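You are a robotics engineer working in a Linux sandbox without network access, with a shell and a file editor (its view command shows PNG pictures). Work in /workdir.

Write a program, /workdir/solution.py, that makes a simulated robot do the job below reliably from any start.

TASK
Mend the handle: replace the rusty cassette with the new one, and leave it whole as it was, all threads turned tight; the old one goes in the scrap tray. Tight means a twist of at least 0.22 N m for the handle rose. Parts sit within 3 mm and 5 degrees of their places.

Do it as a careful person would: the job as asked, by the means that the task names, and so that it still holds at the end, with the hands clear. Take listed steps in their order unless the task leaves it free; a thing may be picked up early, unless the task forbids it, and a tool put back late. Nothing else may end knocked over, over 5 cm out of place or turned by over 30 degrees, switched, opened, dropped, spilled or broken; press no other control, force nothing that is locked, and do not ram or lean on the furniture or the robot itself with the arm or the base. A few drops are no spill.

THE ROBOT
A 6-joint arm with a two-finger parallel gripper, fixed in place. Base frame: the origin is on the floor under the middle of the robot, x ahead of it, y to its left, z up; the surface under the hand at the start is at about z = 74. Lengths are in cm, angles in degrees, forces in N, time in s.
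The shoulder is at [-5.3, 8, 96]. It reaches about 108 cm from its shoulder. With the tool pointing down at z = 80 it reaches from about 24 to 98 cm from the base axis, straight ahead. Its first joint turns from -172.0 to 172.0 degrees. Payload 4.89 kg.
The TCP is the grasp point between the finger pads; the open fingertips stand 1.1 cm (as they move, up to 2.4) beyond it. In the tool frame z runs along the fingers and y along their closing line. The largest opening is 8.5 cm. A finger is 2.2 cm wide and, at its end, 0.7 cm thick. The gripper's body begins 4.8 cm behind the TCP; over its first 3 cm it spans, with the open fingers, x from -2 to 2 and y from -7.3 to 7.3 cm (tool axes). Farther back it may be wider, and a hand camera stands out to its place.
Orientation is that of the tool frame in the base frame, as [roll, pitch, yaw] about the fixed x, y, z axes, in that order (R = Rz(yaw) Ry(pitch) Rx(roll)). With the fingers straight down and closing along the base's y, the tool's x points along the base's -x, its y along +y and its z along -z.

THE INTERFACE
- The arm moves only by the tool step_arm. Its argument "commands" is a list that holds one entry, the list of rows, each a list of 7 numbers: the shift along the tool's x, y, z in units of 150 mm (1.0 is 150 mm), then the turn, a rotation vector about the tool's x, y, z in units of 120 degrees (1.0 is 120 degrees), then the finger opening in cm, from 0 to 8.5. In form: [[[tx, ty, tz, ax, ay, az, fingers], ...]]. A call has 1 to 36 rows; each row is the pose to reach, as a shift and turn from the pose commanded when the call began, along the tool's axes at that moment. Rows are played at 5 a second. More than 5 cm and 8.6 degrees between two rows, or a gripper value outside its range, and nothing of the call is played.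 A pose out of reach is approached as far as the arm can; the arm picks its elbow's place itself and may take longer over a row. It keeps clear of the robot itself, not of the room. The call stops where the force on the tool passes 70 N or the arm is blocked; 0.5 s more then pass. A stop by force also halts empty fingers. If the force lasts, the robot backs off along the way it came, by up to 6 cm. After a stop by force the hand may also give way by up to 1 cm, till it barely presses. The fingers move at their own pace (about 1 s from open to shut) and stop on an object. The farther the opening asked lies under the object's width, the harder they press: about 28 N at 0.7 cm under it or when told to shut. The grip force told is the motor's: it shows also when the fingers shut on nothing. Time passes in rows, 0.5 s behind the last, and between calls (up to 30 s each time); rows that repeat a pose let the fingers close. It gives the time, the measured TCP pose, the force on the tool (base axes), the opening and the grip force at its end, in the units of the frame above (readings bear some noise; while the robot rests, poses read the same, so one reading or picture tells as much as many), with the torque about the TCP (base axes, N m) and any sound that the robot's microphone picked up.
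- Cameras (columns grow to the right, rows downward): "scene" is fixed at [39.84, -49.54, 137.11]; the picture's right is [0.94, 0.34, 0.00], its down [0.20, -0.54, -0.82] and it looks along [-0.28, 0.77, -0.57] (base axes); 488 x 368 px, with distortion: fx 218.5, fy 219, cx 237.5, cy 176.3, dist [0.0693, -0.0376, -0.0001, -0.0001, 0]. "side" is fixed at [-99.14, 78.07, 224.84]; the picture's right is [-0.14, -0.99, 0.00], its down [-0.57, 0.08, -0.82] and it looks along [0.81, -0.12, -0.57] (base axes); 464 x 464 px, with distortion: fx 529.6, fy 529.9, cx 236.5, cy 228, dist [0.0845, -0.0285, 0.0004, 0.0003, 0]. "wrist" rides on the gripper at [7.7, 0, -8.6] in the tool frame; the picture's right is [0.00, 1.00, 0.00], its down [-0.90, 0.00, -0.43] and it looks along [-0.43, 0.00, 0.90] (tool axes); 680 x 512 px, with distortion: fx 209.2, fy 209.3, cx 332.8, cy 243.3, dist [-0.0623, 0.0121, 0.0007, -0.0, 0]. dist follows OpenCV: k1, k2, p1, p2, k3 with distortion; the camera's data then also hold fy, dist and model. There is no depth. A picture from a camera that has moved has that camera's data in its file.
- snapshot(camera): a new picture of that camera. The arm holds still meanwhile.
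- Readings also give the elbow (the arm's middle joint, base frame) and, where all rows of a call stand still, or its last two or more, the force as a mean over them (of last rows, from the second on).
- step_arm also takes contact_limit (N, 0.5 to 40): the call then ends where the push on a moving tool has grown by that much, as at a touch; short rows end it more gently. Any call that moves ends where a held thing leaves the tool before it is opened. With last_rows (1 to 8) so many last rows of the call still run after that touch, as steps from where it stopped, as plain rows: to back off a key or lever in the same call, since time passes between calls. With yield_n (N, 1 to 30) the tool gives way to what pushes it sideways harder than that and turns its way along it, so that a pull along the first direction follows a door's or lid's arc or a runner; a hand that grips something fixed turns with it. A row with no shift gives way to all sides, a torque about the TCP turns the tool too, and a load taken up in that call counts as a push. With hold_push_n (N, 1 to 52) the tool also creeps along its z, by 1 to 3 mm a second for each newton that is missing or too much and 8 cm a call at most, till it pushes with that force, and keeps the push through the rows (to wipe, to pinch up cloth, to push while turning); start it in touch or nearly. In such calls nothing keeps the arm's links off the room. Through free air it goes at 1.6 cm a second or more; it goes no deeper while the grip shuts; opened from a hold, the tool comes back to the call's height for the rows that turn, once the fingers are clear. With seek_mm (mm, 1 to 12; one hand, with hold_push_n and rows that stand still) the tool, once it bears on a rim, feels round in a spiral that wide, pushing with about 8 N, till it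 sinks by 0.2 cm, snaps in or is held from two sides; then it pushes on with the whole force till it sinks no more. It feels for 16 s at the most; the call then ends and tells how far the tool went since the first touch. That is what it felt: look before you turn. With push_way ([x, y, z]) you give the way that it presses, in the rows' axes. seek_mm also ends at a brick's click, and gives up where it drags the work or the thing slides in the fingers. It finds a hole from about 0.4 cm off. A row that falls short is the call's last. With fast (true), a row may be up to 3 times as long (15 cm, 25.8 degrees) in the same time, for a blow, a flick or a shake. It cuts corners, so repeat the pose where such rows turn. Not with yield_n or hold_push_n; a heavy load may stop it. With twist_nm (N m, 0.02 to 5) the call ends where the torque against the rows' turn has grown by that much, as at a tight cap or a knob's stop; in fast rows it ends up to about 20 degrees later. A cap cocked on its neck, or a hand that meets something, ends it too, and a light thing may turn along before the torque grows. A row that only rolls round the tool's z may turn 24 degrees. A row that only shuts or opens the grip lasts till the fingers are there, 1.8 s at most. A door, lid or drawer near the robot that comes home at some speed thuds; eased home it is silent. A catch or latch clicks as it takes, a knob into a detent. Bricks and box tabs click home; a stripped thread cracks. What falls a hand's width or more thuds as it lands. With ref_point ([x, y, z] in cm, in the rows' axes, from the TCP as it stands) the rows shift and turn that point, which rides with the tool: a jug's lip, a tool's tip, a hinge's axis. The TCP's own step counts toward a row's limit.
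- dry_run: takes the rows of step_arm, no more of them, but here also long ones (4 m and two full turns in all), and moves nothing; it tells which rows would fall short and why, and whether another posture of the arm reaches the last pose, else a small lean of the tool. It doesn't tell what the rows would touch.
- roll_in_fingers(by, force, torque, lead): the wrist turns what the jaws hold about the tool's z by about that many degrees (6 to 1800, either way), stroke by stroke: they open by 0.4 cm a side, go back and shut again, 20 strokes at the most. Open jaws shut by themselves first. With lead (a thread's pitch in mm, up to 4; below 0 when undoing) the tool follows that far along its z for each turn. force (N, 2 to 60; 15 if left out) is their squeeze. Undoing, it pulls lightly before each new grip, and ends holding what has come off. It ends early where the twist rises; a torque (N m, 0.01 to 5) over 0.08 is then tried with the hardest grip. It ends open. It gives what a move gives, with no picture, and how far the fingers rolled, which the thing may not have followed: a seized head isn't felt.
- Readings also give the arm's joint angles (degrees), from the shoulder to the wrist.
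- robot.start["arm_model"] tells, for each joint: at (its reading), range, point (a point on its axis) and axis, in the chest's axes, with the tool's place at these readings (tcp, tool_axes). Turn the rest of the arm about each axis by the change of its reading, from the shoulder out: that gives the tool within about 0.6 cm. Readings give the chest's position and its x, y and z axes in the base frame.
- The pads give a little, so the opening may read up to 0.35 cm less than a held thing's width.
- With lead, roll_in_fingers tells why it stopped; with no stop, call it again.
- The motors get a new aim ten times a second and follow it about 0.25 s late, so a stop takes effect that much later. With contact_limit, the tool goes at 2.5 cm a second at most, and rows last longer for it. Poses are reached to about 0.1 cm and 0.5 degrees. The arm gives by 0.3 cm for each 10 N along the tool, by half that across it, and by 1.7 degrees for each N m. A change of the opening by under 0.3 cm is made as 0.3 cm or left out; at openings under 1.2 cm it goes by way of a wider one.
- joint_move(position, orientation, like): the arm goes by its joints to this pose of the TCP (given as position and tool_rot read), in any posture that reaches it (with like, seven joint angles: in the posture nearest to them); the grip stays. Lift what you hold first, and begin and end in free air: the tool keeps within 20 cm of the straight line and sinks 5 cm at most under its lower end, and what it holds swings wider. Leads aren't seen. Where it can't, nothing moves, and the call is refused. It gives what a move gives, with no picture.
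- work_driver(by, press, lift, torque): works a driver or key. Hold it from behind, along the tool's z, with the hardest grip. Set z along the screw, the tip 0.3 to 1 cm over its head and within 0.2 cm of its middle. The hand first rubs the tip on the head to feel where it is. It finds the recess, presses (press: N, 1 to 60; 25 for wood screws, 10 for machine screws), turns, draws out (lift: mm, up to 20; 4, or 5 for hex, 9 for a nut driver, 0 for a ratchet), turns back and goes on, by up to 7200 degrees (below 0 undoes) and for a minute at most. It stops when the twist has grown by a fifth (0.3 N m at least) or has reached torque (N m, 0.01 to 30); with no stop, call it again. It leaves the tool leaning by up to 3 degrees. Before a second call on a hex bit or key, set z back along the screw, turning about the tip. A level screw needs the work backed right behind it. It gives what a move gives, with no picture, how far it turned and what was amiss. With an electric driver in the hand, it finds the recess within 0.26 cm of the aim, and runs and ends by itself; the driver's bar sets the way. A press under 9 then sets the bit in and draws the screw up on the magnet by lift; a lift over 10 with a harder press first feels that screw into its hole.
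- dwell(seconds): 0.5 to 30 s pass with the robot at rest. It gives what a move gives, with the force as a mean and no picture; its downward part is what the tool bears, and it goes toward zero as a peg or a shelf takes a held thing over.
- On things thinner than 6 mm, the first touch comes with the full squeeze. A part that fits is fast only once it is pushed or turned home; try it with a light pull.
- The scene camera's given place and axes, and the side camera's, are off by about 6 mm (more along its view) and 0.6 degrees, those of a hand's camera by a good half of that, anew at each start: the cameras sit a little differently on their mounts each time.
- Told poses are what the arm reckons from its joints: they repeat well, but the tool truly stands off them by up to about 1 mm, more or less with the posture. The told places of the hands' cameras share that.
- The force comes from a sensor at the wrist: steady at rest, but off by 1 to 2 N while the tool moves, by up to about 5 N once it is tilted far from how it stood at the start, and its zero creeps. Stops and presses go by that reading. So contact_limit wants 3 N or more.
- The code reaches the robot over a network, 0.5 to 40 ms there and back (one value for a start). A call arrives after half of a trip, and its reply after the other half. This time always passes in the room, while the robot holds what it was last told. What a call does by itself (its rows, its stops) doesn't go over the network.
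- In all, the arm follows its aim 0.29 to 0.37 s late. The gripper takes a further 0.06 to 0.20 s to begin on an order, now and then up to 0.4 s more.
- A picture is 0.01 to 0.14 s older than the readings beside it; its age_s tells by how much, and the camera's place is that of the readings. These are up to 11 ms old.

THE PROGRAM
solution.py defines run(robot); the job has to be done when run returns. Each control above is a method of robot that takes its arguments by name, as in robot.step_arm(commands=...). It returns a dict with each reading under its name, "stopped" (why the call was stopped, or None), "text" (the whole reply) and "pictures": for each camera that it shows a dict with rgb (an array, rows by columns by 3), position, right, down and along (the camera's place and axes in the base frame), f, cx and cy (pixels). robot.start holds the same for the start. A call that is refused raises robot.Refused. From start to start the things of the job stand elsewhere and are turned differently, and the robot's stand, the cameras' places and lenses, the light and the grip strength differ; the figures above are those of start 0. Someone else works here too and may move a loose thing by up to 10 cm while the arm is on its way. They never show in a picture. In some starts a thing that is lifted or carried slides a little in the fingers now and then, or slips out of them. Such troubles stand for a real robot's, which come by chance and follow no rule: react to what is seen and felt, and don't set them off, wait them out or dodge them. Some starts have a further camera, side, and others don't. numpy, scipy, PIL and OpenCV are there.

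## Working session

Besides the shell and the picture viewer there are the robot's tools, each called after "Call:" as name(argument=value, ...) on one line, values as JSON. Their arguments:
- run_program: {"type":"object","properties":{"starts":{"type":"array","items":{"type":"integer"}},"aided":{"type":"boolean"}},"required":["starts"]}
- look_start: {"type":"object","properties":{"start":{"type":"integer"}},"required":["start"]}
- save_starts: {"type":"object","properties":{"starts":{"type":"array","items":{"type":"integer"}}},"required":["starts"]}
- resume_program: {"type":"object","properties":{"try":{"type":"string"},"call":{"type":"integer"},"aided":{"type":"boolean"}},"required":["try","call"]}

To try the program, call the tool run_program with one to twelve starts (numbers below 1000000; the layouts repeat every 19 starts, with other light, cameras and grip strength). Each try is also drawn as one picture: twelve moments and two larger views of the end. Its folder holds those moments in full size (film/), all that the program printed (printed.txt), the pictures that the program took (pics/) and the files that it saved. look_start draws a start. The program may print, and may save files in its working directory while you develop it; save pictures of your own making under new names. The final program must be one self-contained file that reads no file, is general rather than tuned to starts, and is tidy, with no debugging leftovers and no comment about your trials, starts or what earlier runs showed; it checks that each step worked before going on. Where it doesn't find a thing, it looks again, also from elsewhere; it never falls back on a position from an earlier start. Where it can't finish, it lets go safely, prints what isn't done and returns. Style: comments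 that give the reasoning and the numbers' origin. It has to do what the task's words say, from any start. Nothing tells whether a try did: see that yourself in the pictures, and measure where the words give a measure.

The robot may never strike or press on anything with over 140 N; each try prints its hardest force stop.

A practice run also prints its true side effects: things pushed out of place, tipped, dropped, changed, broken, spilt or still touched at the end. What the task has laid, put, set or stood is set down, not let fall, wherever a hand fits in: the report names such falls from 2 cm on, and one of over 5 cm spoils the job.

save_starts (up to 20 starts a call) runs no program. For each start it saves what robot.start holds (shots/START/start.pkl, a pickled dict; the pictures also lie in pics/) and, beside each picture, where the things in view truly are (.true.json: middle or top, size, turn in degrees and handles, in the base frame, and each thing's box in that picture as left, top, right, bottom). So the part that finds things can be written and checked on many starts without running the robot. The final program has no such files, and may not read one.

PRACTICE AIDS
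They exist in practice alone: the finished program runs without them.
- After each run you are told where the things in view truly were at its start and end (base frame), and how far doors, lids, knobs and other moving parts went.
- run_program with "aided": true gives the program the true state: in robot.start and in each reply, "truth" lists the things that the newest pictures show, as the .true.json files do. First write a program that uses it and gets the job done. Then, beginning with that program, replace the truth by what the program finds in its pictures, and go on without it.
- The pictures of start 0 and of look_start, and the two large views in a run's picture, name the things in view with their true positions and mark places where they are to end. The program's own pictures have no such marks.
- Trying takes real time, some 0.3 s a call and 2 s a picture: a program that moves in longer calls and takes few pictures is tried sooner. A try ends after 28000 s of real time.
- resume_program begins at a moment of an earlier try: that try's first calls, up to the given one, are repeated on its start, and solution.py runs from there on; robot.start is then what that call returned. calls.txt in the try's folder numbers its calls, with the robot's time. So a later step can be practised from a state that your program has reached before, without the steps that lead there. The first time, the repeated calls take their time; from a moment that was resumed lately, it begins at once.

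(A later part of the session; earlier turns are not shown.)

```bash
cd /workdir && cat src/g_eye.py
```

```text
class Surveyor:
    """Finds the door and the parts with the hand camera, and moves the hand about above them."""

    def __init__(self, robot):
        self.robot, self.arm = robot, Arm(robot)
        self.bench, self.mount, self.white = None, np.zeros(6), None
        self.load = np.zeros((0, 3))        # hull of the held part, in the tool's axes

    def look(self):
        picture = self.robot.snapshot(camera="wrist")["pictures"]["wrist"]
        view = View(picture, (*self.arm.measured, self.arm.reading["gripper_width"]), self.mount)
        if self.bench:
            self.bench.note(view)
        return view

    def look_from(self, tcp, axes):
        if not self.bench:
            self.arm.move(tcp, axes, rest=1)
            return self.look()
        # Empty fingers are spread, so as to hide less.
        self.travel(tcp, axes, rest=1, opening=None if self.arm.held_width else 8.5)
        return self.look()

    def travel(self, tcp, axes, rest=0, opening=None):
        """Go to this pose or as low over it as is safe.

        The empty hand crosses at one height. A load is carried slowly and follows the ground, so
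        that it neither falls far nor strikes hard if it slips.
        """
        arm = self.arm
        opening = opening or arm.opening
        ground = self.bench.ground(margin=1.0)
        body = np.concatenate([hand_points(arm.opening), hand_points(opening), self.load])
        spare, slope, step, limits = (1.2, 0.8, 0.5, {"contact_limit": 15}) if arm.held_width else (1.8, 0, 3.0, {})
        for extra in (0.0, 1.5, 3.0):       # where something is met, try again higher
            places, turned = map(np.array, zip((arm.tcp, arm.axes), *arm.path(tcp, axes, 0.5, 4.0)))
            need = places[:, 2] + spare + extra - gap(placed(body, places, turned), ground)
            need[-1] = max(need[-1], tcp[2]) if arm.held_width else need[-1]
            steps = np.arange(len(need))
            heights = (need - slope * np.abs(steps - steps[:, None])).max(1)
            if heights[0] > arm.tcp[2] + 0.05 and arm.to_height(heights[0], step=step, **limits):
                continue
            arm.opening = opening
            if arm.held_width:
                places[:, 2] = np.maximum(heights, arm.tcp[2] - slope * steps)
                stopped = arm.follow(list(zip(places, turned))[1:], rest, **limits)
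            else:
                stopped = arm.move(vec(*tcp[:2], max(tcp[2], heights[-1])), axes, step=step, rest=rest)
            if not stopped:
                return arm.settle()
            arm.resync()
        raise Dropped

    def touch(self, point, heading, force=4.0):
        """Lower the fingertips, 2.6 cm apart, onto what lies near this point; the height they find."""
        arm = self.arm
        tcp = point + fingertip(2.6) * UP
        self.travel(tcp, tool_axes(heading), opening=2.6)
        arm.open(2.6)
        arm.to_height(min(tcp[2] + 1.3, arm.tcp[2]), step=0.5, contact_limit=force)
        arm.to_height(tcp[2] - 1.0, step=0.15, contact_limit=force)
        height = arm.measured[0][2] - fingertip(2.6)
        arm.to_height(arm.tcp[2] + 1.5)
        arm.settle()
        return height

    # ---- the door

    def spot_door(self):
        """The middle of the door's top to a centimetre or so, as (x, y, z, yaw), and a view of it."""
        arm, start = self.arm, self.robot.start
        views = [View(picture, (*arm.measured, 8.5) if name == "wrist" else None)
                 for name, picture in start["pictures"].items()]
        high = max(arm.tcp[2], 103.0)       # over the leaflet's top
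        arm.to_height(high)
        tried = []

        def likeliest():
            found = [c for c in door_candidates(views, arm.base, 105, 1.0)
                     if all(np.hypot(*np.subtract(c[1:3], old)) > 8 for old in tried)]
            return found[0] if found else (0.0, *arm.tcp[:2], 0.0)

        for attempt in range(6):
            score, x, y, _ = likeliest()
            if score < 0.4 or attempt:      # nothing convincing: look all round from here
                middle = arm.outward(arm.tcp)
                views += [self.look_from(arm.tcp, tool_axes(middle + swing, -30)) for swing in (-110, -35, 35, 110)]
            else:
                middle = arm.outward(arm.tcp)
                swing = np.clip(wrap(bearing(vec(x, y, 0) - arm.tcp) - middle), -130, 130)
                views.append(self.look_from(arm.tcp, tool_axes(middle + swing, -30)))
            score, x, y, _ = likeliest()
            tried.append((x, y))
            if score < 0.25:
                continue
            way = unit(vec(x, y, 0) - arm.base * (1, 1, 0))
            views.append(self.look_from(vec(x, y, high) - 17 * way, tool_axes(bearing(way), -20)))
            score, x, y, yaw = door_candidates(views[-1:], (x, y), 30, 0.5)[0]
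            if score > 0.5:
                return vec(x, y, 78.4, yaw), views[-1]
        raise Failed("the door was not found")

    def survey(self):
        """Measure the door and the camera's true mount together, from views that differ in heading and pitch."""
        door, view = self.spot_door()
        door = fit_door([view], door, False)[0]
        rough, views = Bench(door, self.arm.base), [view]
        for x, y, z, swing, pitch in ((0, -9, 13, 0, -25), (3, -3, 12, -80, 0), (0, -2, 13, 0, 0),
                                      (-3, -3, 12, 80, 0), (-5, -3, 11.5, 75, 20)):
            side = np.sign(np.linalg.det(rough.axes))
            views.append(self.look_from(rough.at(side * x, y, z), tool_axes(rough.front + swing, pitch)))
        door = fit_door(views, fit_door(views, door, False)[0], True, 1.0)[0]
        top = door[:3] + (level_grid((0, 0), 5, 0.5, 0).reshape(-1, 3) * (1.8, 1, 1)) @ rot("z", door[3]).T
        self.white = np.median(np.concatenate([view.colours(top)[view.sees(top)] for view in views]), 0)

        # The spindle stands 4 cm off the middle, and the lever points to the far end.
        ends = rot("z", door[3] + vec(0, 180)[:, None])
        feet = door[:3] - 4 * ends[:, :, 0]
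        end = np.argmax(agreement(ROSE, views, self.white, feet + 0.9 * UP, ends, 1.5)
                        + agreement(LEVER, views, self.white, feet + ends @ vec(5, 0, 5.85), ends, 1.5))
        door[3] += 180 * end
        self.bench = Bench(vec(*feet[end], door[3]), self.arm.base)

        # Pictures tell height poorly, so it is felt; that also settles the camera's place along its view.
        self.arm.move(self.bench.at(9, -4.4, 12), tool_axes(self.bench.front))
        door[2] = self.touch(self.bench.at(9, -4.4, 0), self.bench.front)
        self.arm.to_height(door[2] + 10)
        door, self.mount, share = fit_door(views, door, True)
        if share < 0.7:
            raise Failed("the door's edges are not where they should be")
        self.bench = Bench(vec(*door[:3] - 4 * rot("z", door[3])[:, 0], door[3]), self.arm.base)
        for view in views:
            view.remount(self.mount)
            self.bench.note(view)
        return views

    # ---- the parts

    def on_spindle(self, part, centres, axes):
        hole = centres + axes @ (ELBOW - 2.5 * UP if part.shape is LEVER else 0 * UP)
        return (np.linalg.norm((hole - self.bench.origin)[..., :2], axis=-1) < 0.7) & (tilt(axes) % 150 < 30)

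    def scorer(self, part, views):
        """Agreement with the pictures, less a little for sinking into things, hovering, or lying on strangers."""
        ground, strange = self.bench.ground(part, supports=True), self.bench.strangers() * (part.shape is not TRAY) > 0

        def score(centres, axes, sigma):
            hull = placed(part.shape.hull[::2], centres, axes)
            over = gap(hull, ground)
            hover = np.where(self.on_spindle(part, centres, axes), 0, np.clip(over - 0.2, 0, 2))
            return (agreement(part.shape, views, self.white, centres, axes, sigma, 2 if sigma > 2 else 1)
                    - 0.2 * np.clip(-over - 0.15, 0, 2) - 0.1 * hover
                    - 0.3 * self.bench.lookup(strange, hull[:, ::8]).mean(-1))

        return score

    def likely_cells(self, part, views, centre, radius, wrong):
        """Places on the table or the door where some view shows the part's colour."""
        cells = level_grid(centre, radius, 0.5, 0).reshape(-1, 3)
        cells[:, 2] = self.bench.ground(part, supports=True)(cells) + 0.8
        likely = np.max([view.sample(view.project(cells), evidence(view, part.shape.colour, self.white, 4))[:, 2]
                         + view.sees(cells) - 1 for view in views], 0) > -0.7
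        likely &= (self.bench.lookup(self.bench.strangers(), cells) == 0) | (part.shape is TRAY)
        for place in wrong:
            likely &= np.linalg.norm((cells - place)[:, :2], axis=-1) > 5
        return cells[likely] if likely.any() else centre[None]

    def guesses(self, part, cells, count):
        """Random poses that rest on the bench at these places."""
        ground = self.bench.ground(part, supports=True)
        centres = cells[RANDOM.integers(len(cells), size=count)] + RANDOM.uniform(-0.4, 0.4, (count, 3))
        kind, (roll, pitch, yaw) = RANDOM.random(count), RANDOM.uniform(-180, 180, (3, count))
        if part.shape is TRAY:
            roll, pitch = 0 * roll, 0 * pitch
        elif part.shape is LEVER:       # on its side, hanging by its neck, or propped up anyhow
            roll, pitch = np.where(kind < 0.4, 90 * np.sign(roll), roll * 0.7), np.where(kind % 0.2 < 0.1, 0, pitch / 4)
        else:                           # on either face, on its rim, or propped up anyhow
            roll, pitch = np.select([kind < 0.2, kind < 0.3, kind < 0.4], [0, 180, 90], roll), 0 * pitch
        axes = rot("xyz", np.stack([roll, pitch, yaw], -1))
        centres[:, 2] -= gap(placed(part.shape.hull[::2], centres, axes), ground)
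        if part.shape is not TRAY:      # or caught on the spindle
            few = slice(count // 20)
            lean = RANDOM.normal(size=(count // 20, 3)) * (7, 7, 0)
            axes[few] = turn(lean) @ rot("z", yaw[few, None]) @ rot("x", 180.0 * (kind[few, None] < 0.15))
            centres[few] = self.bench.origin + RANDOM.uniform(part.seat, part.seat + 4, (count // 20, 1)) * UP
            centres[few] -= axes[few] @ ELBOW * (part.shape is LEVER)
        return centres, axes

    def refine(self, part, views, centres, axes, stages, level=False):
        turns = {LEVER: (30, 8, 8), TRAY: (0, 0, 8)}.get(part.shape, (25, 25, 0))
        if level or part.shape is TRAY:
            return climb(self.scorer(part, views), centres, axes, stages, vec(1, 1, 0), turns * UP)
        return climb(self.scorer(part, views), centres, axes, stages, np.ones(3), vec(*turns))

    def find(self, part, views, centre, radius, wrong=()):
        """The best pose within `radius` of `centre` and away from `wrong` places, as (centre, axes, score)."""
        score, kept = self.scorer(part, views), []
        cells = self.likely_cells(part, views, centre, radius, wrong)
        for _ in range(20 if part.shape is LEVER else 5):
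            centres, axes = self.guesses(part, cells, 10000)
            best = np.argsort(-score(centres, axes, 4))[:300]
            kept.append((centres[best], axes[best]))
        centres, axes = map(np.concatenate, zip(*kept))
        # One pose for each place and lean, lest the best guess crowd out the rest.
        order = np.argsort(-score(centres, axes, 4))
        oblong = part.shape in (LEVER, TRAY)
        keys = np.hstack([centres / 0.8, axes[:, :, 2] / 0.4, axes[:, :, 0] / 0.2 * oblong])[order]
        order = order[np.unique(np.round(keys), axis=0, return_index=True)[1]]
        return self.refine(part, views, centres[order], axes[order],
                           [(4, 0.6, 200, 3), (2, 0.3, 80, 3), (1, 0.15, 16, 4), (0.6, 0.06, 3, 6)])

    def views_of(self, point, swings=(-80, 0, 80)):
        """Views from different sides, high enough to pass over a part in any position."""
        headings = self.bench.front + vec(*swings)
        if wrap(bearing(-self.arm.axes[:, 0]) - self.bench.front) > 0:
            headings = headings[::-1]
        tcp = vec(*point[:2], self.bench.origin[2] + 10.5)
        return [self.look_from(tcp + rot("z", heading) @ vec(1.5, 0, 0), tool_axes(heading)) for heading in headings]

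    def wide_views(self, high):
        """Views that cover the bench round the door, the strip behind it included."""
        bench, stops = self.bench, ((-8, -10, 60), (0, 3, 90), (6, -16, 0), (22, -8, -60), (12, 3, -90))
        return [self.look_from(bench.at(x, y, high), tool_axes(bench.front + swing)) for x, y, swing in stops]

    def believe(self, part, views, centre, axes):
        """Note the pose. What lies nearly level on level ground does lie level, at its height."""
        if part.shape is RUSTY and axes[2, 2] < 0:      # scrap has no wrong side
            axes = axes @ rot("x", 180)
        ground = self.bench.ground(part, supports=True)
        even = np.ptp(ground(placed(1.1 * part.shape.hull, centre, axes))) < 0.1
        if part.shape not in (LEVER, TRAY) and min(tilt(axes), 180 - tilt(axes)) < (20 if even else 8):
            axes = rot("x", 180.0 * (axes[2, 2] < 0))
            over = gap(placed(part.shape.hull, centre, axes), ground)
            if self.on_spindle(part, centre, axes):
                centre = vec(*self.bench.origin[:2], centre[2] - over * (over < 0.4))
                axes = rot("z", self.bench.yaw) @ axes
            elif abs(over) < 0.4:
                centre, axes, _ = self.refine(part, views, (centre - over * UP)[None], axes[None],
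                                              [(0.6, 0.1, 1, 5)], level=True)
        part.centre, part.axes, part.state = centre, axes, "loose"

    def hunches(self, part):
        """Places to look: where the part was last, then the likeliest ones on the whole bench."""
        wrong = []
        if part.centre is not None:
            yield part.centre
        for high in (12, 18):
            views = self.wide_views(high)
            for _ in range(3):
                wrong.append(self.find(part, views, self.bench.at(8, -3, 0), 38, wrong)[0])
                yield wrong[-1]

    def search(self, part):
        """Find a part anew. It must be seen from close by, and a doubtful sight must beat three others."""
        part.state, sights = "lost", []
        for hunch in self.hunches(part):
            views = self.views_of(hunch)
            centre, axes, score = self.find(part, views, hunch, 18 if not sights else 6)
            if score > LIKELY / 2 and (score < SURE or np.linalg.norm((centre - hunch)[:2]) > 5):
                views = views[-2:] + self.views_of(centre, (-100, -35, 35))
                centre, axes, score = self.find(part, views, centre, 4)
            self.believe(part, views, centre, axes)
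            sights.append((score, part.centre, part.axes))
            part.state = "lost"
            score, part.centre, part.axes = max(sights, key=lambda sight: sight[0])
            if score > (SURE if len(sights) < 4 else LIKELY):
                part.state = "loose"
                return
        raise Failed(f"the {part.name} was not found")

    def confirm(self, part):
        """Check from above that a part still lies as believed, and correct its place."""
        if part.shape is LEVER:
            views = self.views_of(part.centre)
            axes = part.axes @ rot("x", np.linspace(-40, 40, 9)[:, None])
            centre, axes, score = self.refine(part, views, np.tile(part.centre, (9, 1)), axes,
                                              [(2, 0.3, 9, 3), (1, 0.15, 4, 4), (0.6, 0.06, 2, 6)])
        else:
            views = [self.look_from(part.centre + 6.5 * UP, tool_axes(self.bench.front))]
            centres = level_grid(part.centre, 1.5, 0.15, part.centre[2]).reshape(-1, 3)
            centre, axes, score = self.refine(part, views, centres, np.tile(part.axes, (len(centres), 1, 1)),
                                              [(1.2, 0.2, 20, 2), (0.6, 0.06, 4, 4)], level=True)
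        if score > LIKELY + 0.08:
            self.believe(part, views, centre, axes)
        return score > LIKELY + 0.08

    def locate(self, part):
        if part.state == "lost" or part.state == "loose" and not self.confirm(part):
            self.search(part)

    def square_yaw(self, part, view):
        """Turn the cassette's axes to its square hole, the centre being allowed a little play."""
        spins = part.axes @ rot("z", np.repeat(np.arange(0, 90, 5.0), 25)[:, None])
        centres = np.tile(level_grid(part.centre, 0.12, 0.06, part.centre[2]).reshape(-1, 3), (18, 1))
        part.axes = climb(lambda c, a, sigma: agreement(SQUARE_HOLE, [view], self.white, c, a, sigma),
                          centres, spins, [(0.6, 0.04, 6, 4)], vec(1, 1, 0), 80 * UP)[1]
```

```bash
cd /workdir && cat src/h_job.py
```

```text
class Mender(Surveyor):
    """Takes the handle apart and builds it up again."""

    def __init__(self, robot):
        super().__init__(robot)
        # grip: where the TCP stands when the fingertips are 1 mm over the part's foot (the lever is
        # held at its elbow). spare: how much higher it may be held. seat and top: heights of its origin
        # and of its upper face when mounted. park: its place on the door meanwhile.
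        self.lever = Part("lever", LEVER, 1.9, (-4.8, 0, -0.05), 0.8, seat=5.85, park=(11.5, -3.1))
        self.rose = Part("rose", ROSE, 5.2, (0, 0, 1.45), 0.6, seat=0.9, top=1.7, park=(6.2, 0))
        self.bush = Part("bush", BUSH, 1.8, (0, 0, 2.18), 0.3, seat=1.8, top=1.4, park=(-3.6, -3.6))
        self.rusty = Part("rusty cassette", RUSTY, 3.8, (0, 0, 1.97), 0.3, seat=0.8, top=1.2)
        self.cassette = Part("new cassette", CASSETTE, 3.8, (0, 0, 1.97), 0.3, seat=0.8, top=1.2)
        self.held = None            # the held part, with its centre and axes in the tool's axes
        self.strokes_due = 4        # the rose's thread is 3.2 turns long, and a stroke is 240 degrees

    # ---- choosing poses

    def choose(self, part, tcps, axes, costs, width, back=0.0):
        """The cheapest of these tool poses that is in reach and leaves the hand clear, or None."""
        arm, bench = self.arm, self.bench
        angles = arm.angles(tcps, axes)
        outer, inner = arm.wrist(tcps, axes)
        costs = (costs + np.abs(wrap(angles[:, 0] - bench.front)) / 360 + 0.05 * RANDOM.random(len(tcps)))
        fine = arm.reaches(tcps + UP, axes) & (np.abs(angles[:, 0] - arm.outward(outer)) < 160)
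        tight, roomy = bench.ground(part, 0.15), bench.ground(part, 0.7)
        spread = hand_points(width + part.play)
        points = np.concatenate([hand_points(width), spread, spread - back * UP])
        joints = circle(5, -5, 8)       # the undersides of the wrist's housings
        best = None
        for k in np.flatnonzero(fine)[np.argsort(costs[fine])]:
            if best is not None and costs[k] > costs[best]:
                break
            hand = np.concatenate([placed(points, tcps[k], axes[k]), outer[k] + joints, inner[k] + joints - 2 * UP])
            if gap(hand, tight) > 0:
                costs[k] += 0.6 * (gap(hand, roomy) < 0)
                if best is None or costs[k] < costs[best]:
                    best = k
        return best

    def true_grasps(self, part):
        """Grasps along the part's own axis, which leave it ready for the spindle: TCPs, axes, costs."""
        spins = (0, 180) if part is self.lever else range(0, 360, 10)
        spin, higher = (grid.ravel() for grid in np.meshgrid(spins, np.linspace(0, part.spare, 4)))
        lean = part.axes
        if part is self.lever and tilt(lean) < 25 and abs(lean[2, 0]) < 0.06:
            lean = rot("z", bearing(lean[:, 0]))        # the pads themselves bring a hanging neck plumb
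        axes = lean @ rot("z", spin[:, None]) @ DOWN
        tcps = part.centre + (part.grip + higher[:, None] * UP) @ lean.T
        costs = 1.5 * higher / part.spare + 2 * np.abs(axes[:, 2, 1]) + (part is self.lever) * spin / 90
        return tcps, axes, costs, lean

    def makeshift_grasps(self, part):
        """Grasps across a part that lies badly: TCPs, axes, costs and the width between the pads."""
        if part is self.lever:      # anywhere on the bar
            grid = np.meshgrid(np.arange(-2.5, 5, 1.0), (0, 180), range(-40, 41, 20), range(-20, 21, 10))
            along, spin, pitch, roll = (values.ravel() for values in grid)
            bar = part.axes[:, 0]
            level = rot("yz", (-np.degrees(np.arcsin(bar[2])), bearing(bar)))
            axes = level @ rot("z", spin[:, None]) @ DOWN @ rot("yx", np.stack([pitch, roll], -1))
            tcps = part.centre + along[:, None] * bar - (fingertip(1.9) - 0.8) * axes[:, :, 2]
            fine = axes[:, 2, 2] < -0.7
            return tcps[fine], axes[fine], (np.abs(along) / 5 + np.abs(pitch) / 20 + np.abs(roll) / 20)[fine], 1.9
        width, middle = (3.7, -0.5) if part is self.bush else (part.width, 0.0)     # the bush by its flange
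        normal = part.axes[:, 2]
        headings = np.arange(0, 360, 10.0) if abs(normal[2]) > 0.98 else bearing(normal) + vec(0, 180)
        grid = np.meshgrid(headings, range(-40, 71, 10), (-0.8, -0.4, 0, 0.4, 0.8), (0.3, 0.5, 0.8, 1.2))
        heading, pitch, aside, depth = (values.ravel() for values in grid)
        axes = rot("z", heading[:, None]) @ DOWN @ rot("y", pitch[:, None])
        tcps = (part.centre + middle * normal - aside[:, None] * axes[:, :, 0]
                - (fingertip(width) - depth)[:, None] * axes[:, :, 2])
        # The pitch at which the hand would hold the part upright, and how far that is beyond its range.
        upright = np.degrees(np.arctan2(axes[:, :, 0] @ normal, -axes[:, :, 2] @ normal))
        beyond = np.abs(upright - np.clip(upright, -45, 70))
        costs = np.where(beyond < 67, beyond / 30 + np.abs(pitch) / 200, 6 + np.abs(pitch) / 10)
        return tcps, axes, costs + np.abs(aside) / 2 + (1.2 - depth), width

    # ---- taking and laying

    def take(self, part, tcp, axes, width, part_axes):
        arm = self.arm
        back = tcp - 2.0 * axes[:, 2]
        self.travel(back, axes, opening=width + part.play)
        arm.open(width + part.play)
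        if part is self.cassette and tilt(part_axes) < 45 and not self.on_spindle(part, part.centre, part.axes):
            self.square_yaw(part, self.look())
            part_axes = part.axes
        state, part.state = part.state, "lost"
        if arm.move(back, step=0.5, contact_limit=5) or arm.move(tcp, step=0.4, contact_limit=5):
            if np.linalg.norm(arm.measured[0] - tcp) > 0.2:
                raise Dropped
        tcp = arm.measured[0]
        if not arm.grip(width):
            raise Dropped
        centre = axes.T @ (part.centre - tcp) * (1, 0, 1)       # the pads have centred it
        self.held, part.state = (part, centre, axes.T @ part_axes), "held"
        self.load = placed(part.shape.hull, *self.held[1:])

    def let_go(self):
        """Open a little, so that the fingers push nothing aside, and draw back."""
        arm = self.arm
        width = arm.held_width or arm.reading["gripper_width"]
        self.held, self.load = None, np.zeros((0, 3))
        arm.open(min(max(width, arm.opening) + 1.3, 8.5))
        arm.to_height(arm.tcp[2] + 2.5, step=1.5)

    def poses_for(self, centres, part_axes):
        """The tool poses that give the held part these poses."""
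        _, centre, axes = self.held
        turned = part_axes @ axes.T
        return centres - turned @ centre, turned

    def lay(self, centres, part_axes, costs):
        """Set the held part down in the best of these poses."""
        arm, part = self.arm, self.held[0]
        tcps, axes = self.poses_for(centres, part_axes)
        k = self.choose(part, tcps, axes, costs, arm.held_width)
        if k is None:
            raise Failed(f"there is no room to put down the {part.name}")
        self.travel(tcps[k], axes[k])
        # It may have slid down in the fingers or drooped, so the last stretch is felt.
        height = tcps[k, 2]
        arm.to_height(min(arm.tcp[2], height + 2.5), step=2)
        arm.to_height(min(arm.tcp[2], height + 0.8), step=0.4, contact_limit=8)
        arm.to_height(height - 0.5, step=0.2, contact_limit=4)
        part.centre, part.axes, part.state = np.broadcast_to(centres, tcps.shape)[k], part_axes[k], "loose"
        self.let_go()

    def lay_level(self, point):
        """Set the held round part down upright, at any heading."""
        part = self.held[0]
        spins = rot("z", np.arange(0, 360, 10.0)[:, None])
        swing = wrap(self.arm.angles(*self.poses_for(point, spins))[:, 0] - bearing(-self.arm.axes[:, 0]))
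        self.lay(point - part.shape.hull[:, 2].min() * UP, spins, np.abs(swing) / 720)

    def park_lever(self):
        """The bar lies across the door, and the neck hangs over its edge.

        A neck that sticks out sideways swings down when let go, which rolls the bar 1.5 cm its way.
        """
        bench = self.bench
        roll = np.arange(-180, 180, 5.0)
        part_axes = rot("xz", np.stack([roll, np.full_like(roll, bench.front)], -1))
        centres = bench.at(*self.lever.park, 0.95) + 1.5 * part_axes[:, :, 2] * (1, 1, 0)
        self.lay(centres, part_axes, np.abs(roll) / 30)
        self.lever.centre, self.lever.axes = bench.at(*self.lever.park, 0.95), rot("z", bench.front)

    def free_spot(self):
        """The roomiest place on the bare table that leaves the arm reach to lean the hand."""
        bench = self.bench
        ground = bench.ground()
        free = bench.bare & (ground(bench.cells) < bench.table + 0.1)
        free = cv2.morphologyEx(free.astype(np.uint8), cv2.MORPH_CLOSE, np.ones((3, 3)))
        room = bench.COARSE * cv2.distanceTransform(np.pad(free, 1), cv2.DIST_L2, 3)[1:-1, 1:-1]
        reach = np.linalg.norm((bench.cells - self.arm.base)[..., :2], axis=-1)
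        merit = (np.minimum(room, 11) - np.maximum(reach - 75, 0) - np.maximum(45 - reach, 0)
                 - 0.1 * np.linalg.norm(bench.cells - bench.at(4, 0, 0), axis=-1))
        return bench.cells[np.unravel_index(merit.argmax(), merit.shape)]

    def set_right(self, part):
        """Pick up a part anyhow and lay it down better.

        A disc on its back is taken with the hand leaning one way and let go leaning the other way,
        past its tipping point. Where the hand has no room to lean, it is first moved into the open.
        """
        tcps, axes, costs, width = self.makeshift_grasps(part)
        k = self.choose(part, tcps, axes, costs, width, 2.0)
        if k is None:
            raise Failed(f"the {part.name} lies where the hand cannot take it")
        self.take(part, tcps[k], axes[k], width, part.axes)
        if part is self.lever:
            return self.park_lever()
        heading, pitch = (values.ravel() for values in np.meshgrid(range(0, 360, 15), range(-50, 71, 5)))
        part_axes = rot("z", heading[:, None]) @ DOWN @ rot("y", pitch[:, None]) @ self.held[2]
        centres = self.free_spot() - (part_axes[:, 2] @ part.shape.hull.T).min(1)[:, None] * UP
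        self.lay(centres, part_axes, (tilt(part_axes) if costs[k] < 6 else 180 - tilt(part_axes)) / 10)
        part.state = "lost"

    def fetch(self, part):
        """Get the part into the hand, upright and free of the spindle's catch or thread."""
        for _ in range(5):
            self.locate(part)
            tcps, axes, costs, lean = self.true_grasps(part)
            k = self.choose(part, tcps, axes, costs, part.width, 2.0) if tilt(part.axes) < 42 else None
            if k is not None:
                break
            self.set_right(part)
        else:
            raise Failed(f"the {part.name} could not be set upright")
        self.take(part, tcps[k], axes[k], part.width, lean)
        if self.on_spindle(part, part.centre, part.axes):
            if part is self.rose:
                self.unscrew()
            # Slowly at first: the lever's catch lets go at about 10 N.
            if self.arm.to_height(self.arm.tcp[2] + 1.0, step=0.25, contact_limit=30):
                raise Dropped

    # ---- the spindle

    def unscrew(self):
        """Turn the held rose anticlockwise, following its 1 mm pitch, till a light pull lifts it."""
        arm = self.arm
        tcp = vec(*self.bench.origin[:2], arm.tcp[2])
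        middle = arm.outward(tcp)
        for _ in range(9):
            if self.strokes_due <= 0 and not arm.to_height(arm.tcp[2] + 0.6, step=0.15, contact_limit=7):
                return
            arm.open(6.3)
            arm.move(tcp, tool_axes(middle - 120), swing=8 if tilt(arm.axes @ DOWN) > 1 else 20)
            if not arm.grip(self.rose.width):
                raise Dropped
            tcp = tcp + 0.067 * UP
            arm.move(tcp, tool_axes(middle + 120), swing=20)
            self.strokes_due -= 1
            self.held = self.rose, self.held[1] * UP, DOWN
        raise Failed("the rose does not come off")

    def thread(self, part):
        """Lower the held part over the spindle. The chamfer guides it in from 2 mm and 6 degrees off."""
        arm, bench = self.arm, self.bench
        spins = {self.lever: [0], self.cassette: range(0, 360, 90)}.get(part, range(0, 360, 10))
        part_axes = rot("z", bench.yaw + vec(*spins)[:, None])
        seat = bench.origin + part.seat * UP
        offset = ELBOW * (part is self.lever)
        tcps, axes = self.poses_for(seat - part_axes @ offset + 0.1 * UP, part_axes)
        k = self.choose(part, tcps, axes, np.zeros(len(tcps)), part.width)
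        if k is None:
            raise Failed(f"there is no room to fit the {part.name}")
        self.travel(tcps[k], axes[k], rest=1)
        over = vec(*tcps[k, :2], arm.tcp[2])
        # If it stops on the tip, it has slid or turned in the fingers: try to either side.
        tries = [(0, 0), (0.3, 0), (-0.3, 0), (0.55, 0), (-0.55, 0)]
        if part is self.cassette:
            tries[1:] = [(0, 13), (0, -13), (0.3, 0), (-0.3, 0), (0, 26), (0, -26), (0, 39), (0, -39)]
        for aside, spin in tries:
            if aside or spin:
                arm.to_height(over[2])
                swing = rot("z", spin)
                arm.move(seat + swing @ (over + aside * axes[k, :, 0] - seat), swing @ axes[k], rest=1)
            arm.to_height(tcps[k, 2] - 0.3, step=0.2, contact_limit=15)
            if arm.measured[0][2] < tcps[k, 2] + 1.3:
                part.centre, part.axes = seat - part_axes[k] @ offset, part_axes[k]
                return True
        return False

    def sits_at(self, part, top):
        """Press the mounted part home with the fingertips, and tell if its face stands this high."""
        part.state = "mounted"
        height = self.touch(self.bench.at(0, 0, top), bearing(-self.arm.axes[:, 0]), 6.0) - self.bench.origin[2]
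        return -0.17 < height - top < 0.22

    def tighten(self):
        """Screw the rose down. Twice the twist asked for is well under what makes the pads slip."""
        arm, rose = self.arm, self.rose
        arm.open(6.3)
        tcp = self.bench.at(0, 0, rose.seat + 0.2) + rose.grip
        self.travel(tcp, tool_axes(arm.outward(tcp)))
        arm.move(tcp, step=0.5, contact_limit=5)
        for _ in range(4):      # a call ends after a minute, tight or not
            arm.reading = self.robot.roll_in_fingers(by=1620, force=20, lead=1.0, torque=0.45)
            arm.resync()
            tight = "torque asked for" in (arm.reading["stopped"] or "")
            if tight:
                break
        arm.opening = 6.3
        arm.to_height(arm.tcp[2] + 2.5, step=1.5)
        return tight

    # ---- the steps; each tells whether it worked

    def take_off(self, part):
        self.fetch(part)
        if part is self.lever:
            self.park_lever()
        else:
            self.lay_level(self.bench.at(*part.park, 0))
        return self.confirm(part)

    def scrap(self, part):
        tray = self.bench.tray

        def in_tray():
            self.locate(part)
            self.locate(tray)
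            return (np.abs((part.centre - tray.centre) @ tray.axes) < (5.5, 4, 2.5)).all()

        try:
            self.fetch(part)
        except Failed:      # it may have slipped into a corner of the tray, out of the fingers' reach
            if self.held or not in_tray():
                raise
            return True
        self.locate(tray)
        self.lay_level(tray.centre + 0.4 * UP)
        return in_tray()

    def put_on(self, part):
        arm = self.arm
        self.fetch(part)
        if not self.thread(part):       # lay it down, to take it afresh
            if part is self.lever:
                self.park_lever()
            else:
                self.lay_level(self.free_spot())
            return False
        if part is self.lever:          # its catch takes at 22 to 29 N
            arm.heard = ""
            for force in (20, 15, 12):
                if "snap" not in arm.heard:
                    arm.to_height(arm.tcp[2] - 0.8, step=0.12, contact_limit=force)
            arm.resync()
            self.let_go()
            part.state = "mounted"
            return "snap" in arm.heard
        arm.resync()
        self.let_go()
        if part is self.rose:           # loose, it rests on the thread's start, 3 mm high
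            return self.sits_at(part, part.top + 0.3) and self.tighten() and self.sits_at(part, part.top)
        return self.sits_at(part, part.top)

    def persist(self, step, part):
        for _ in range(7):
            try:
                if step(part):
                    return
            except Dropped:
                print(f"The {part.name} is not in the hand; looking for it.")
                if self.held:
                    part.centre = self.arm.measured[0] + self.arm.axes @ self.held[1]
                self.robot.dwell(seconds=1.0)
                self.arm.resync()
                self.let_go()
            part.state = "lost"
        raise Failed(f"the {part.name} could not be handled")

    def prepare(self):
        views = self.survey()
        bench = self.bench
        bench.parts = [self.lever, self.rose, self.bush, self.rusty, self.cassette]
        for part in bench.parts[:4]:
            part.axes, part.state = rot("z", bench.yaw), "mounted"
            part.centre = bench.at(5.0 * (part is self.lever), 0, part.seat)
        for part in (bench.tray, self.cassette):
            centre, axes, score = self.find(part, views, bench.at(8, -3, 0), 38)
            if score > LIKELY + 0.08:
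                self.believe(part, views, centre, axes)
            else:
                self.search(part)

    def withdraw(self):
        """Put down what is still held, and lift the hand clear."""
        if self.held:
            part = self.held[0]
            try:
                if not self.on_spindle(part, self.arm.tcp + self.arm.axes @ self.held[1], self.arm.axes @ self.held[2]):
                    self.travel(self.free_spot() + 8 * UP, tool_axes(self.bench.front))
                    self.arm.to_height(self.bench.table, step=0.4, contact_limit=5)
            except Dropped:
                pass
            self.let_go()
        if self.bench:
            self.travel(self.bench.at(4, -14, 18), tool_axes(self.bench.front))


def run(robot):
    job = Mender(robot)
    steps = [("take off the lever", job.take_off, job.lever),
             ("unscrew the rose", job.take_off, job.rose),
             ("take off the bush", job.take_off, job.bush),
             ("put the rusty cassette in the scrap tray", job.scrap, job.rusty),
             ("fit the new cassette", job.put_on, job.cassette),
             ("put back the bush", job.put_on, job.bush),
             ("screw the rose tight", job.put_on, job.rose),
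             ("push the lever home", job.put_on, job.lever)]
    try:
        job.prepare()
        while steps:
            job.persist(*steps[0][1:])
            print("Done:", steps.pop(0)[0])
    except (Failed, Dropped, robot.Refused) as trouble:
        print(f"Stopped: {trouble}. Not done:", "; ".join(step[0] for step in steps))
    try:
        job.withdraw()
    except (Dropped, robot.Refused):
        print("The hand could not be drawn clear.")
```

```bash
cd /workdir && cat src/z_debug.py src/y_toss.py src/y_drops.py; cat ed.py dev.py t6.py t7.py t10.py t12.py t13.py mock.py; ls runs | tail -30
```

```text
# ---------------- practice only: logging
import pickle, time as _time, copy as _copy
np.set_printoptions(suppress=True, precision=2, linewidth=200)
NAMES={'lever':'door lever','rose':'handle rose','bush':'nylon bush','rusty cassette':'rusty cassette','new cassette':'cassette','scrap tray':'scrap tray'}
class Log:
    n=0; truth={}; save=True
def _look(self):
    r=self.robot.snapshot(camera="wrist"); Log.n+=1
    view=View(r["pictures"]["wrist"],(*self.arm.measured,self.arm.reading["gripper_width"]),self.mount); view.n=Log.n
    view.truth={o['name']:o for o in r.get('truth') or []}; Log.truth.update(view.truth)
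    if self.bench: self.bench.note(view)
    return view
Surveyor.look=_look
def L(self,p): return self.bench.axes.T@(p-self.bench.origin)
def err(self,part,c,A):
    o=Log.truth.get(NAMES[part.name])
    if not o: return ''
    c=c+A@{LEVER:vec(.75,0,-1.25),TRAY:vec(0,0,1.5)}.get(part.shape,0*UP)
    return f"err {self.bench.axes.T@(c-o['centre'])} tilt {tilt(A):.0f}/{o['tilt']}"
def dump(self,tag,part,views,**kw):
    b=self.bench
    pickle.dump(dict(views=[(v.picture,v.clear>.5) for v in views],mount=self.mount,white=self.white,door=vec(*b.origin,b.yaw),base=self.arm.base,seen=b.seen,bare=b.bare,
        parts={p.name:(p.centre,p.axes,p.state) for p in b.parts+[b.tray]},name=part.name,truth=Log.truth.get(NAMES[part.name]),**kw),open(f'd{Log.n:03d}_{tag}_{part.name.replace(" ","_")}.pkl','wb'))
def wrapm(cls,name,after):
    f=getattr(cls,name)
    def g(self,*a,**k):
        t=_time.process_time(); r=f(self,*a,**k); after(self,r,_time.process_time()-t,*a,**k); return r
    setattr(cls,name,g)
def T(self): return f"[{self.arm.reading['time']:.0f}s #{Log.n}]"
def _find(self,r,dt,part,views,centre,radius,wrong=()):
    print(' ',T(self),'find',part.name,'r',radius,L(self,r[0]),f'tilt {tilt(r[1]):.0f} score {r[2]:.2f}',err(self,part,r[0],r[1]),f'{dt:.0f}s')
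    if self.bench.tray.centre is not None and part.centre is not None or r[2]<.4: dump(self,'find',part,views,centre=centre,radius=radius,result=r)
wrapm(Surveyor,'find',_find)
def _refine(self,r,dt,part,views,*a,**k): Log.last=r,views
wrapm(Surveyor,'refine',_refine)
def _confirm(self,r,dt,part):
    if VERBOSE or not r: print(' ',T(self),'confirm',part.name,r,L(self,Log.last[0][0]),f'{Log.last[0][2]:.2f}',err(self,part,*Log.last[0][:2]))
    if not r or part.shape is LEVER: dump(self,'confirm',part,Log.last[1],result=Log.last[0])
wrapm(Surveyor,'confirm',_confirm)
def _survey(self,r,dt):
    o=Log.truth.get('handle rose'); print(' ',T(self),'door',self.bench.origin,round(self.bench.yaw,1),'mount',self.mount,o and self.bench.origin-o['centre']+[0,0,.9])
wrapm(Surveyor,'survey',_survey)
wrapm(Surveyor,'touch',lambda self,r,dt,p,*a: (VERBOSE or abs(r-p[2])>.12) and print(' ',T(self),f'touch {r-p[2]:+.2f}',self.arm.reading['force']))
def _yaw(self,r,dt,part,view):
    o=Log.truth.get('cassette'); o and print('   yaw err',round(wrap(bearing(part.axes[:,0])-o['yaw'],90),1)); dump(self,'yaw',part,[view],result=(part.centre,part.axes))
wrapm(Surveyor,'square_yaw',_yaw)
def _take(self,r,dt,part,tcp,axes,*a):
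    ang=self.arm.angles(tcp,axes)-[self.bench.front,0,0]
    if VERBOSE or np.abs(ang[1:]).max()>1: print(' ',T(self),'took',part.name,ang.round(),'held',self.held[1],'tcp',L(self,self.arm.measured[0]),self.arm.reading['force'],self.arm.reading['gripper_width'])
wrapm(Mender,'take',_take)
wrapm(Mender,'thread',lambda self,r,dt,part: (VERBOSE or not r) and print(' ',T(self),'thread',part.name,r,L(self,self.arm.measured[0]+self.arm.axes@self.held[1]),self.arm.reading['force']))
import sys as _sys
def _init(self,*a):
    f=_sys._getframe(1); o=f.f_locals.get('self'); arm=getattr(o,'arm',o); r=arm.reading; chain=[]
    while f and f.f_code.co_name!='persist':
        if f.f_code.co_name not in ('g','<genexpr>'): chain.append(f'{f.f_code.co_name}:{f.f_lineno}')
        f=f.f_back
    print(f"   [{r['time']:.0f}s] DROPPED",' '.join(chain[:7]),'|',(r['stopped'] or '')[:100],r['force'],r['gripper_width'],r['position'])
Dropped.__init__=_init
def _play(self,r,dt,poses,**k):
    why=self.reading['stopped'] or ''
    if why and ('contact_limit' not in k or 'changed by as much' not in why or k['contact_limit']==15 and np.abs(poses[-1][0]-poses[0][0])[:2].max()>.1): print(f"   [{self.reading['time']:.0f}s] STOP",why[:150],k,self.reading['force'])
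wrapm(Arm,'play',_play)
VERBOSE=False

# ---------------- practice only: tosses parts over, and lets the program set them right
def toss(job,part,rng):
    arm,b=job.arm,job.bench
    job.locate(part)
    heading,pitch,up=(v.ravel() for v in np.meshgrid(range(0,360,15),(-40,-30,-20,0),(0,.2,.4,.6)))
    axes=rot('z',heading[:,None])@DOWN@rot('y',pitch[:,None])
    tcps=part.centre+((.3 if part is job.bush else 0)+up)[:,None]*UP-(fingertip(part.width)-.3)*axes[:,:,2]-.6*axes[:,:,0]*(pitch<0)[:,None]
    k=job.choose(part,tcps,axes,pitch/20+up+2,part.width,2.)
    job.take(part,tcps[k],axes[k],part.width,part.axes)
    for _ in range(100):
        p=b.at(rng.uniform(-10,22),rng.uniform(-14,6),0); A=tool_axes(rng.uniform(0,360),rng.uniform(55,75))
        p[2]=b.ground(part,2.)(p)+rng.uniform(4,7)
        if job.choose(part,p[None],A[None],np.zeros(1),part.width) is not None: break
    job.travel(p,A)
    print(f"  [{arm.reading['time']:.0f}s] TOSS",part.name,b.axes.T@(arm.tcp-b.origin))
    part.centre=arm.tcp.copy(); job.let_go(); job.robot.dwell(seconds=1.); part.state='lost'
def run(robot):
    job=Mender(robot); rng=np.random.default_rng(); job.prepare()
    for p in (job.lever,job.rose,job.bush): job.persist(job.take_off,p)
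    def back(part):
        job.fetch(part); job.lay_level(job.free_spot()); ok=job.confirm(part); print('  RIGHTED',part.name,ok); return ok
    for part in [job.bush,job.cassette,job.rose]*ROUNDS:
        try:
            job.persist(back,part) if part.state!='loose' or tilt(part.axes)>5 else None
            toss(job,part,rng)
            job.persist(lambda p: (job.fetch(p), job.lay_level(job.bench.at(*p.park,0) if p is not job.cassette else job.bench.at(20,-14,-4.4)), job.confirm(p))[2],part)
            print('RIGHTED',part.name)
        except (Failed,Dropped) as e:
            print('FAILED',part.name,repr(e)); job.let_go(); part.state='lost'
    job.withdraw()
ROUNDS=2

# ---------------- practice only: lets parts go on purpose while they are carried
class Drops:
    p=0.5; most=2; count={}; rng=np.random.default_rng()
_travel=Surveyor.travel
def _drop_travel(self,tcp,axes,**k):
    arm=self.arm
    if self.held and arm.held_width and Drops.rng.random()<Drops.p and Drops.count.get(self.held[0].name,0)<Drops.most:
        name=self.held[0].name; Drops.count[name]=Drops.count.get(name,0)+1
        poses=arm.path(tcp,axes,.3,2.)
        share=max(Drops.rng.uniform(-.3,1),0); p,A=poses[int(share*(len(poses)-1))]
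        lean=Drops.rng.normal(size=2)*(14,4)
        _travel(self,vec(*p[:2],min(arm.tcp[2],tcp[2])),A@rot('yx',lean))
        print(f"  [{arm.reading['time']:.0f}s] TEST DROP",name,self.bench.axes.T@(arm.tcp-self.bench.origin),lean)
        arm.opening=arm.held_width+.6; arm.held_width=None
        arm.move(arm.tcp+unit((tcp-arm.tcp)*(1,1,0))*1.5,step=.5)
        raise Dropped
    return _travel(self,tcp,axes,**k)
Surveyor.travel=_drop_travel
def sub(p,a,b):
    p='/workdir/src/'+p; s=open(p).read(); assert s.count(a)==1,(p,s.count(a),a); open(p,'w').write(s.replace(a,b))
def between(p,a,b,new):
    p='/workdir/src/'+p; s=open(p).read(); i=s.index(a); j=s.index(b,i); open(p,'w').write(s[:i]+new+s[j:])
import glob as _g
for _f in sorted(_g.glob('/workdir/src/[a-h]_*.py')): exec(open(_f).read())
import pickle,json,glob,time,os
from viewlib import save,grid,load
np.set_printoptions(suppress=True,precision=2,linewidth=170)
def mk(d,mount=np.zeros(6)):
    if isinstance(d,str): d=load(d)
    v=View(d['pic'],(np.array(d['pos']),rot('xyz',d['rot']),d['w']),mount); v.truth={o['name']:o for o in d.get('truth',[])}; return v
def true_door(v):
    r=v.truth['handle rose']; c=np.array(r['centre'][:2])
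    if abs(r['yaw']+45)<1: c=np.round(c/.70711)*.70711
    return vec(*c,78.4,r['yaw'])
def draw(v,shape,c,R,im=None,half=60,zoom=3,at=None):
    P,T,f,w,b=shape.edges; eye=(v.position-c)@R; sight=eye-P
    shown=np.maximum((sight*f).sum(-1),(sight*w).sum(-1))>=0
    px=v.project(c+(P+b[:,None]*unit(np.cross(T,sight)))@R.T)[shown]
    m=np.round(v.project(c+R@shape.hull.mean(0) if at is None else at)).astype(int)
    im=np.pad(v.picture['rgb'],((300,300),(300,300),(0,0)))
    m=np.clip(m,-200,700)
    im=cv2.resize(np.ascontiguousarray(im[m[1]+300-half:m[1]+300+half,m[0]+300-half:m[0]+300+half]),None,fx=zoom,fy=zoom,interpolation=cv2.INTER_CUBIC)
    if im.shape[:2]!=(int(2*half*zoom),)*2: im=np.zeros((int(2*half*zoom),)*2+(3,),np.uint8)
    for q in (px-m+half+.5)*zoom-.5: cv2.circle(im,tuple(np.round(q).astype(int)),1,(0,0,255),-1)
    return im
def white_of(vs,d):
    P=d[:3]+level_grid((4,0),5.5,.5,0).reshape(-1,3)*(1.7,1,1)@rot('z',d[3]).T
    return np.median(np.concatenate([v.colours(P)[v.sees(P)] for v in vs]),0)
SH={'handle rose':ROSE,'nylon bush':BUSH,'cassette':CASSETTE,'rusty cassette':RUSTY,'door lever':LEVER}
from dev import *
def loadd(f):
    d=load(f); vs=[]
    for pic,clear in d['views']:
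        v=View(pic,None,d['mount']); v.clear=clear.astype(np.float32); vs.append(v)
    d['vs']=vs; return d
if __name__=='__main__':
    d=loadd('runs/022_start3/d007_find_scrap_tray.pkl')
    t=d['truth']; c=vec(*t['centre'])-1.5*UP+vec(-.2,.06,0); R=rot('z',t['yaw'])
    ims=[draw(v,TRAY,c,R,half=90,zoom=2) for v in d['vs']]
    ims+=[draw(v,TRAY,*d['result'][:2],half=90,zoom=2) for v in d['vs']]
    save('v/tray.png',grid(ims,4))
from t6 import *
class FakeArm: pass
def surveyor(d):
    s=Mender.__new__(Mender); s.arm=FakeArm(); s.arm.base=d['base']; s.mount=d['mount']; s.white=d['white']
    s.bench=Bench(d['door'],d['base']); s.bench.seen=d['seen']; s.bench.bare=d['bare']
    class R: start={'chest position':[0,0,0],'arm_model':{'point':[d['base']]},'position':[0,0,0],'tool_rot':[180,0,180]}
    m=Mender(R); m.bench=s.bench; m.mount=s.mount; m.white=s.white
    m.bench.parts=[m.lever,m.rose,m.bush,m.rusty,m.cassette]
    m.P={p.name:p for p in m.bench.parts+[m.bench.tray]}
    for k,(c,a,st) in d['parts'].items(): p=m.P[k]; p.centre,p.axes,p.state=c,a,st
    return m
if __name__=='__main__':
    d=loadd('runs/022_start3/d007_find_scrap_tray.pkl'); m=surveyor(d)
    t=d['truth']; c=vec(*t['centre'])-1.5*UP+vec(-.2,.06,0); R=rot('z',t['yaw'])
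    sc=m.scorer(m.bench.tray,d['vs'])
    for sg in (3,1.8,1,.6): print(sg,sc(np.array([c,d['result'][0]]),np.array([R,d['result'][1]]),sg))
    for i in range(3):
        r=m.find(m.bench.tray,d['vs'],d['centre'],d['radius']); print(r[0]-c,bearing(r[1][:,0]),r[2])
from t7 import *
import sys
def show(f,out,half=50,zoom=4):
    d=loadd(f); sh={'lever':LEVER,'rose':ROSE,'bush':BUSH,'rusty cassette':RUSTY,'new cassette':CASSETTE,'scrap tray':TRAY}[d['name']]
    return [draw(v,sh,*d['result'][:2],half=half,zoom=zoom) for v in d['vs']]
if __name__=='__main__':
    ims=[]
    for f in sys.argv[3:]: ims+=show(f,None,int(sys.argv[1]),float(sys.argv[2]))[-3:]
    save('v/x.png',grid(ims,3))
from t7 import *
import sys,resource
def terr(m,part,t,c,A):
    c=c+A@{LEVER:vec(.75,0,-1.25),TRAY:vec(0,0,1.5)}.get(part.shape,0*UP)
    return f"err {m.bench.axes.T@(c-t['centre'])} tilt {tilt(A):.0f}/{t['tilt']}"
def redo(f,n=1):
    d=loadd(f); m=surveyor(d); p=m.P[d['name']]
    for v in d["vs"]: m.bench.note(v)
    for i in range(n):
        t=time.time(); r=m.find(p,d['vs'],d['centre'],d['radius'])
        print(f[5:],d['radius'],f"was {d['result'][2]:.2f} now {r[2]:.2f}",m.bench.axes.T@(r[0]-m.bench.origin),d['truth'] and terr(m,p,d['truth'],*r[:2]),f'{time.time()-t:.0f}s')
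if __name__=='__main__':
    for f in sys.argv[1:]: redo(f)
    print(resource.getrusage(resource.RUSAGE_SELF).ru_maxrss/1024)
from t12 import *
ims=[]
for f in ['runs/024_start17/d058_find_lever.pkl','runs/024_start17/d055_find_lever.pkl']:
    d=loadd(f); m=surveyor(d); b=m.bench
    im=np.dstack([b.seen*120,b.bare*255,np.clip(b.strangers()*40,0,255)]).astype(np.uint8)
    for p in (b.origin,d['result'][0],vec(*d['truth']['centre'])): cv2.circle(im,tuple(np.int32(b.pixels(p,b.COARSE))),2,(255,255,255),-1)
    ims.append(cv2.resize(im[::-1],(510,384),interpolation=cv2.INTER_NEAREST))
    for v in d['vs']:
        b.note(v); ims.append(cv2.resize((v.picture['rgb']*(0.5+0.5*v.clear[...,None])).astype(np.uint8),(510,384),interpolation=cv2.INTER_AREA))
save('v/x.png',grid(ims,2))
from t7 import *
class Mock:
    def __init__(s,tcp,axes,w=8.5): s.p,s.R,s.w=tcp,axes,w; s.n=0; s.block=0
    def read(s): return dict(position=list(s.p),tool_rot=list(Rotation.from_matrix(s.R).as_euler('xyz',degrees=True)),gripper_width=max(s.w,s.block),stopped=None,text='',force=[0,0,0],time=0)
    def step_arm(s,commands,**k):
        r=np.array(commands[0][-1]); s.p=s.p+s.R@r[:3]*15; s.R=s.R@turn(r[3:6]*120); s.w=r[6]; s.n+=1
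        print('call',len(commands[0]),s.p,k); return s.read()
    def dwell(s,**k): return s.read()
def attach(m,tcp,axes):
    r=Mock(tcp,axes); m.robot=m.arm.robot=r; m.arm.reading=r.read(); m.arm.resync(); return r
if __name__=='__main__':
    d=loadd('runs/023_start6/d010_find_lever.pkl'); m=surveyor(d)
    m.believe(m.lever,d['vs'],*d['result'][:2]); r=attach(m,m.bench.at(5,0,10.5),tool_axes(m.bench.front)); r.block=1.86
    m.confirm=lambda p: True
    m.lever.state='mounted'
    t=time.time(); m.take_off(m.lever); print(time.time()-t)
021_start5
021_start6
021_start7
021_start8
021_start9
022_start3
023_start12
023_start13
023_start14
023_start15
023_start16
023_start18
023_start2
023_start6
024_start0
024_start1
024_start17
024_start18
024_start4
024_start5
024_start6
024_start7
025_start0
025_start1
025_start17
025_start18
025_start4
025_start6
025_start7
025_start9
```

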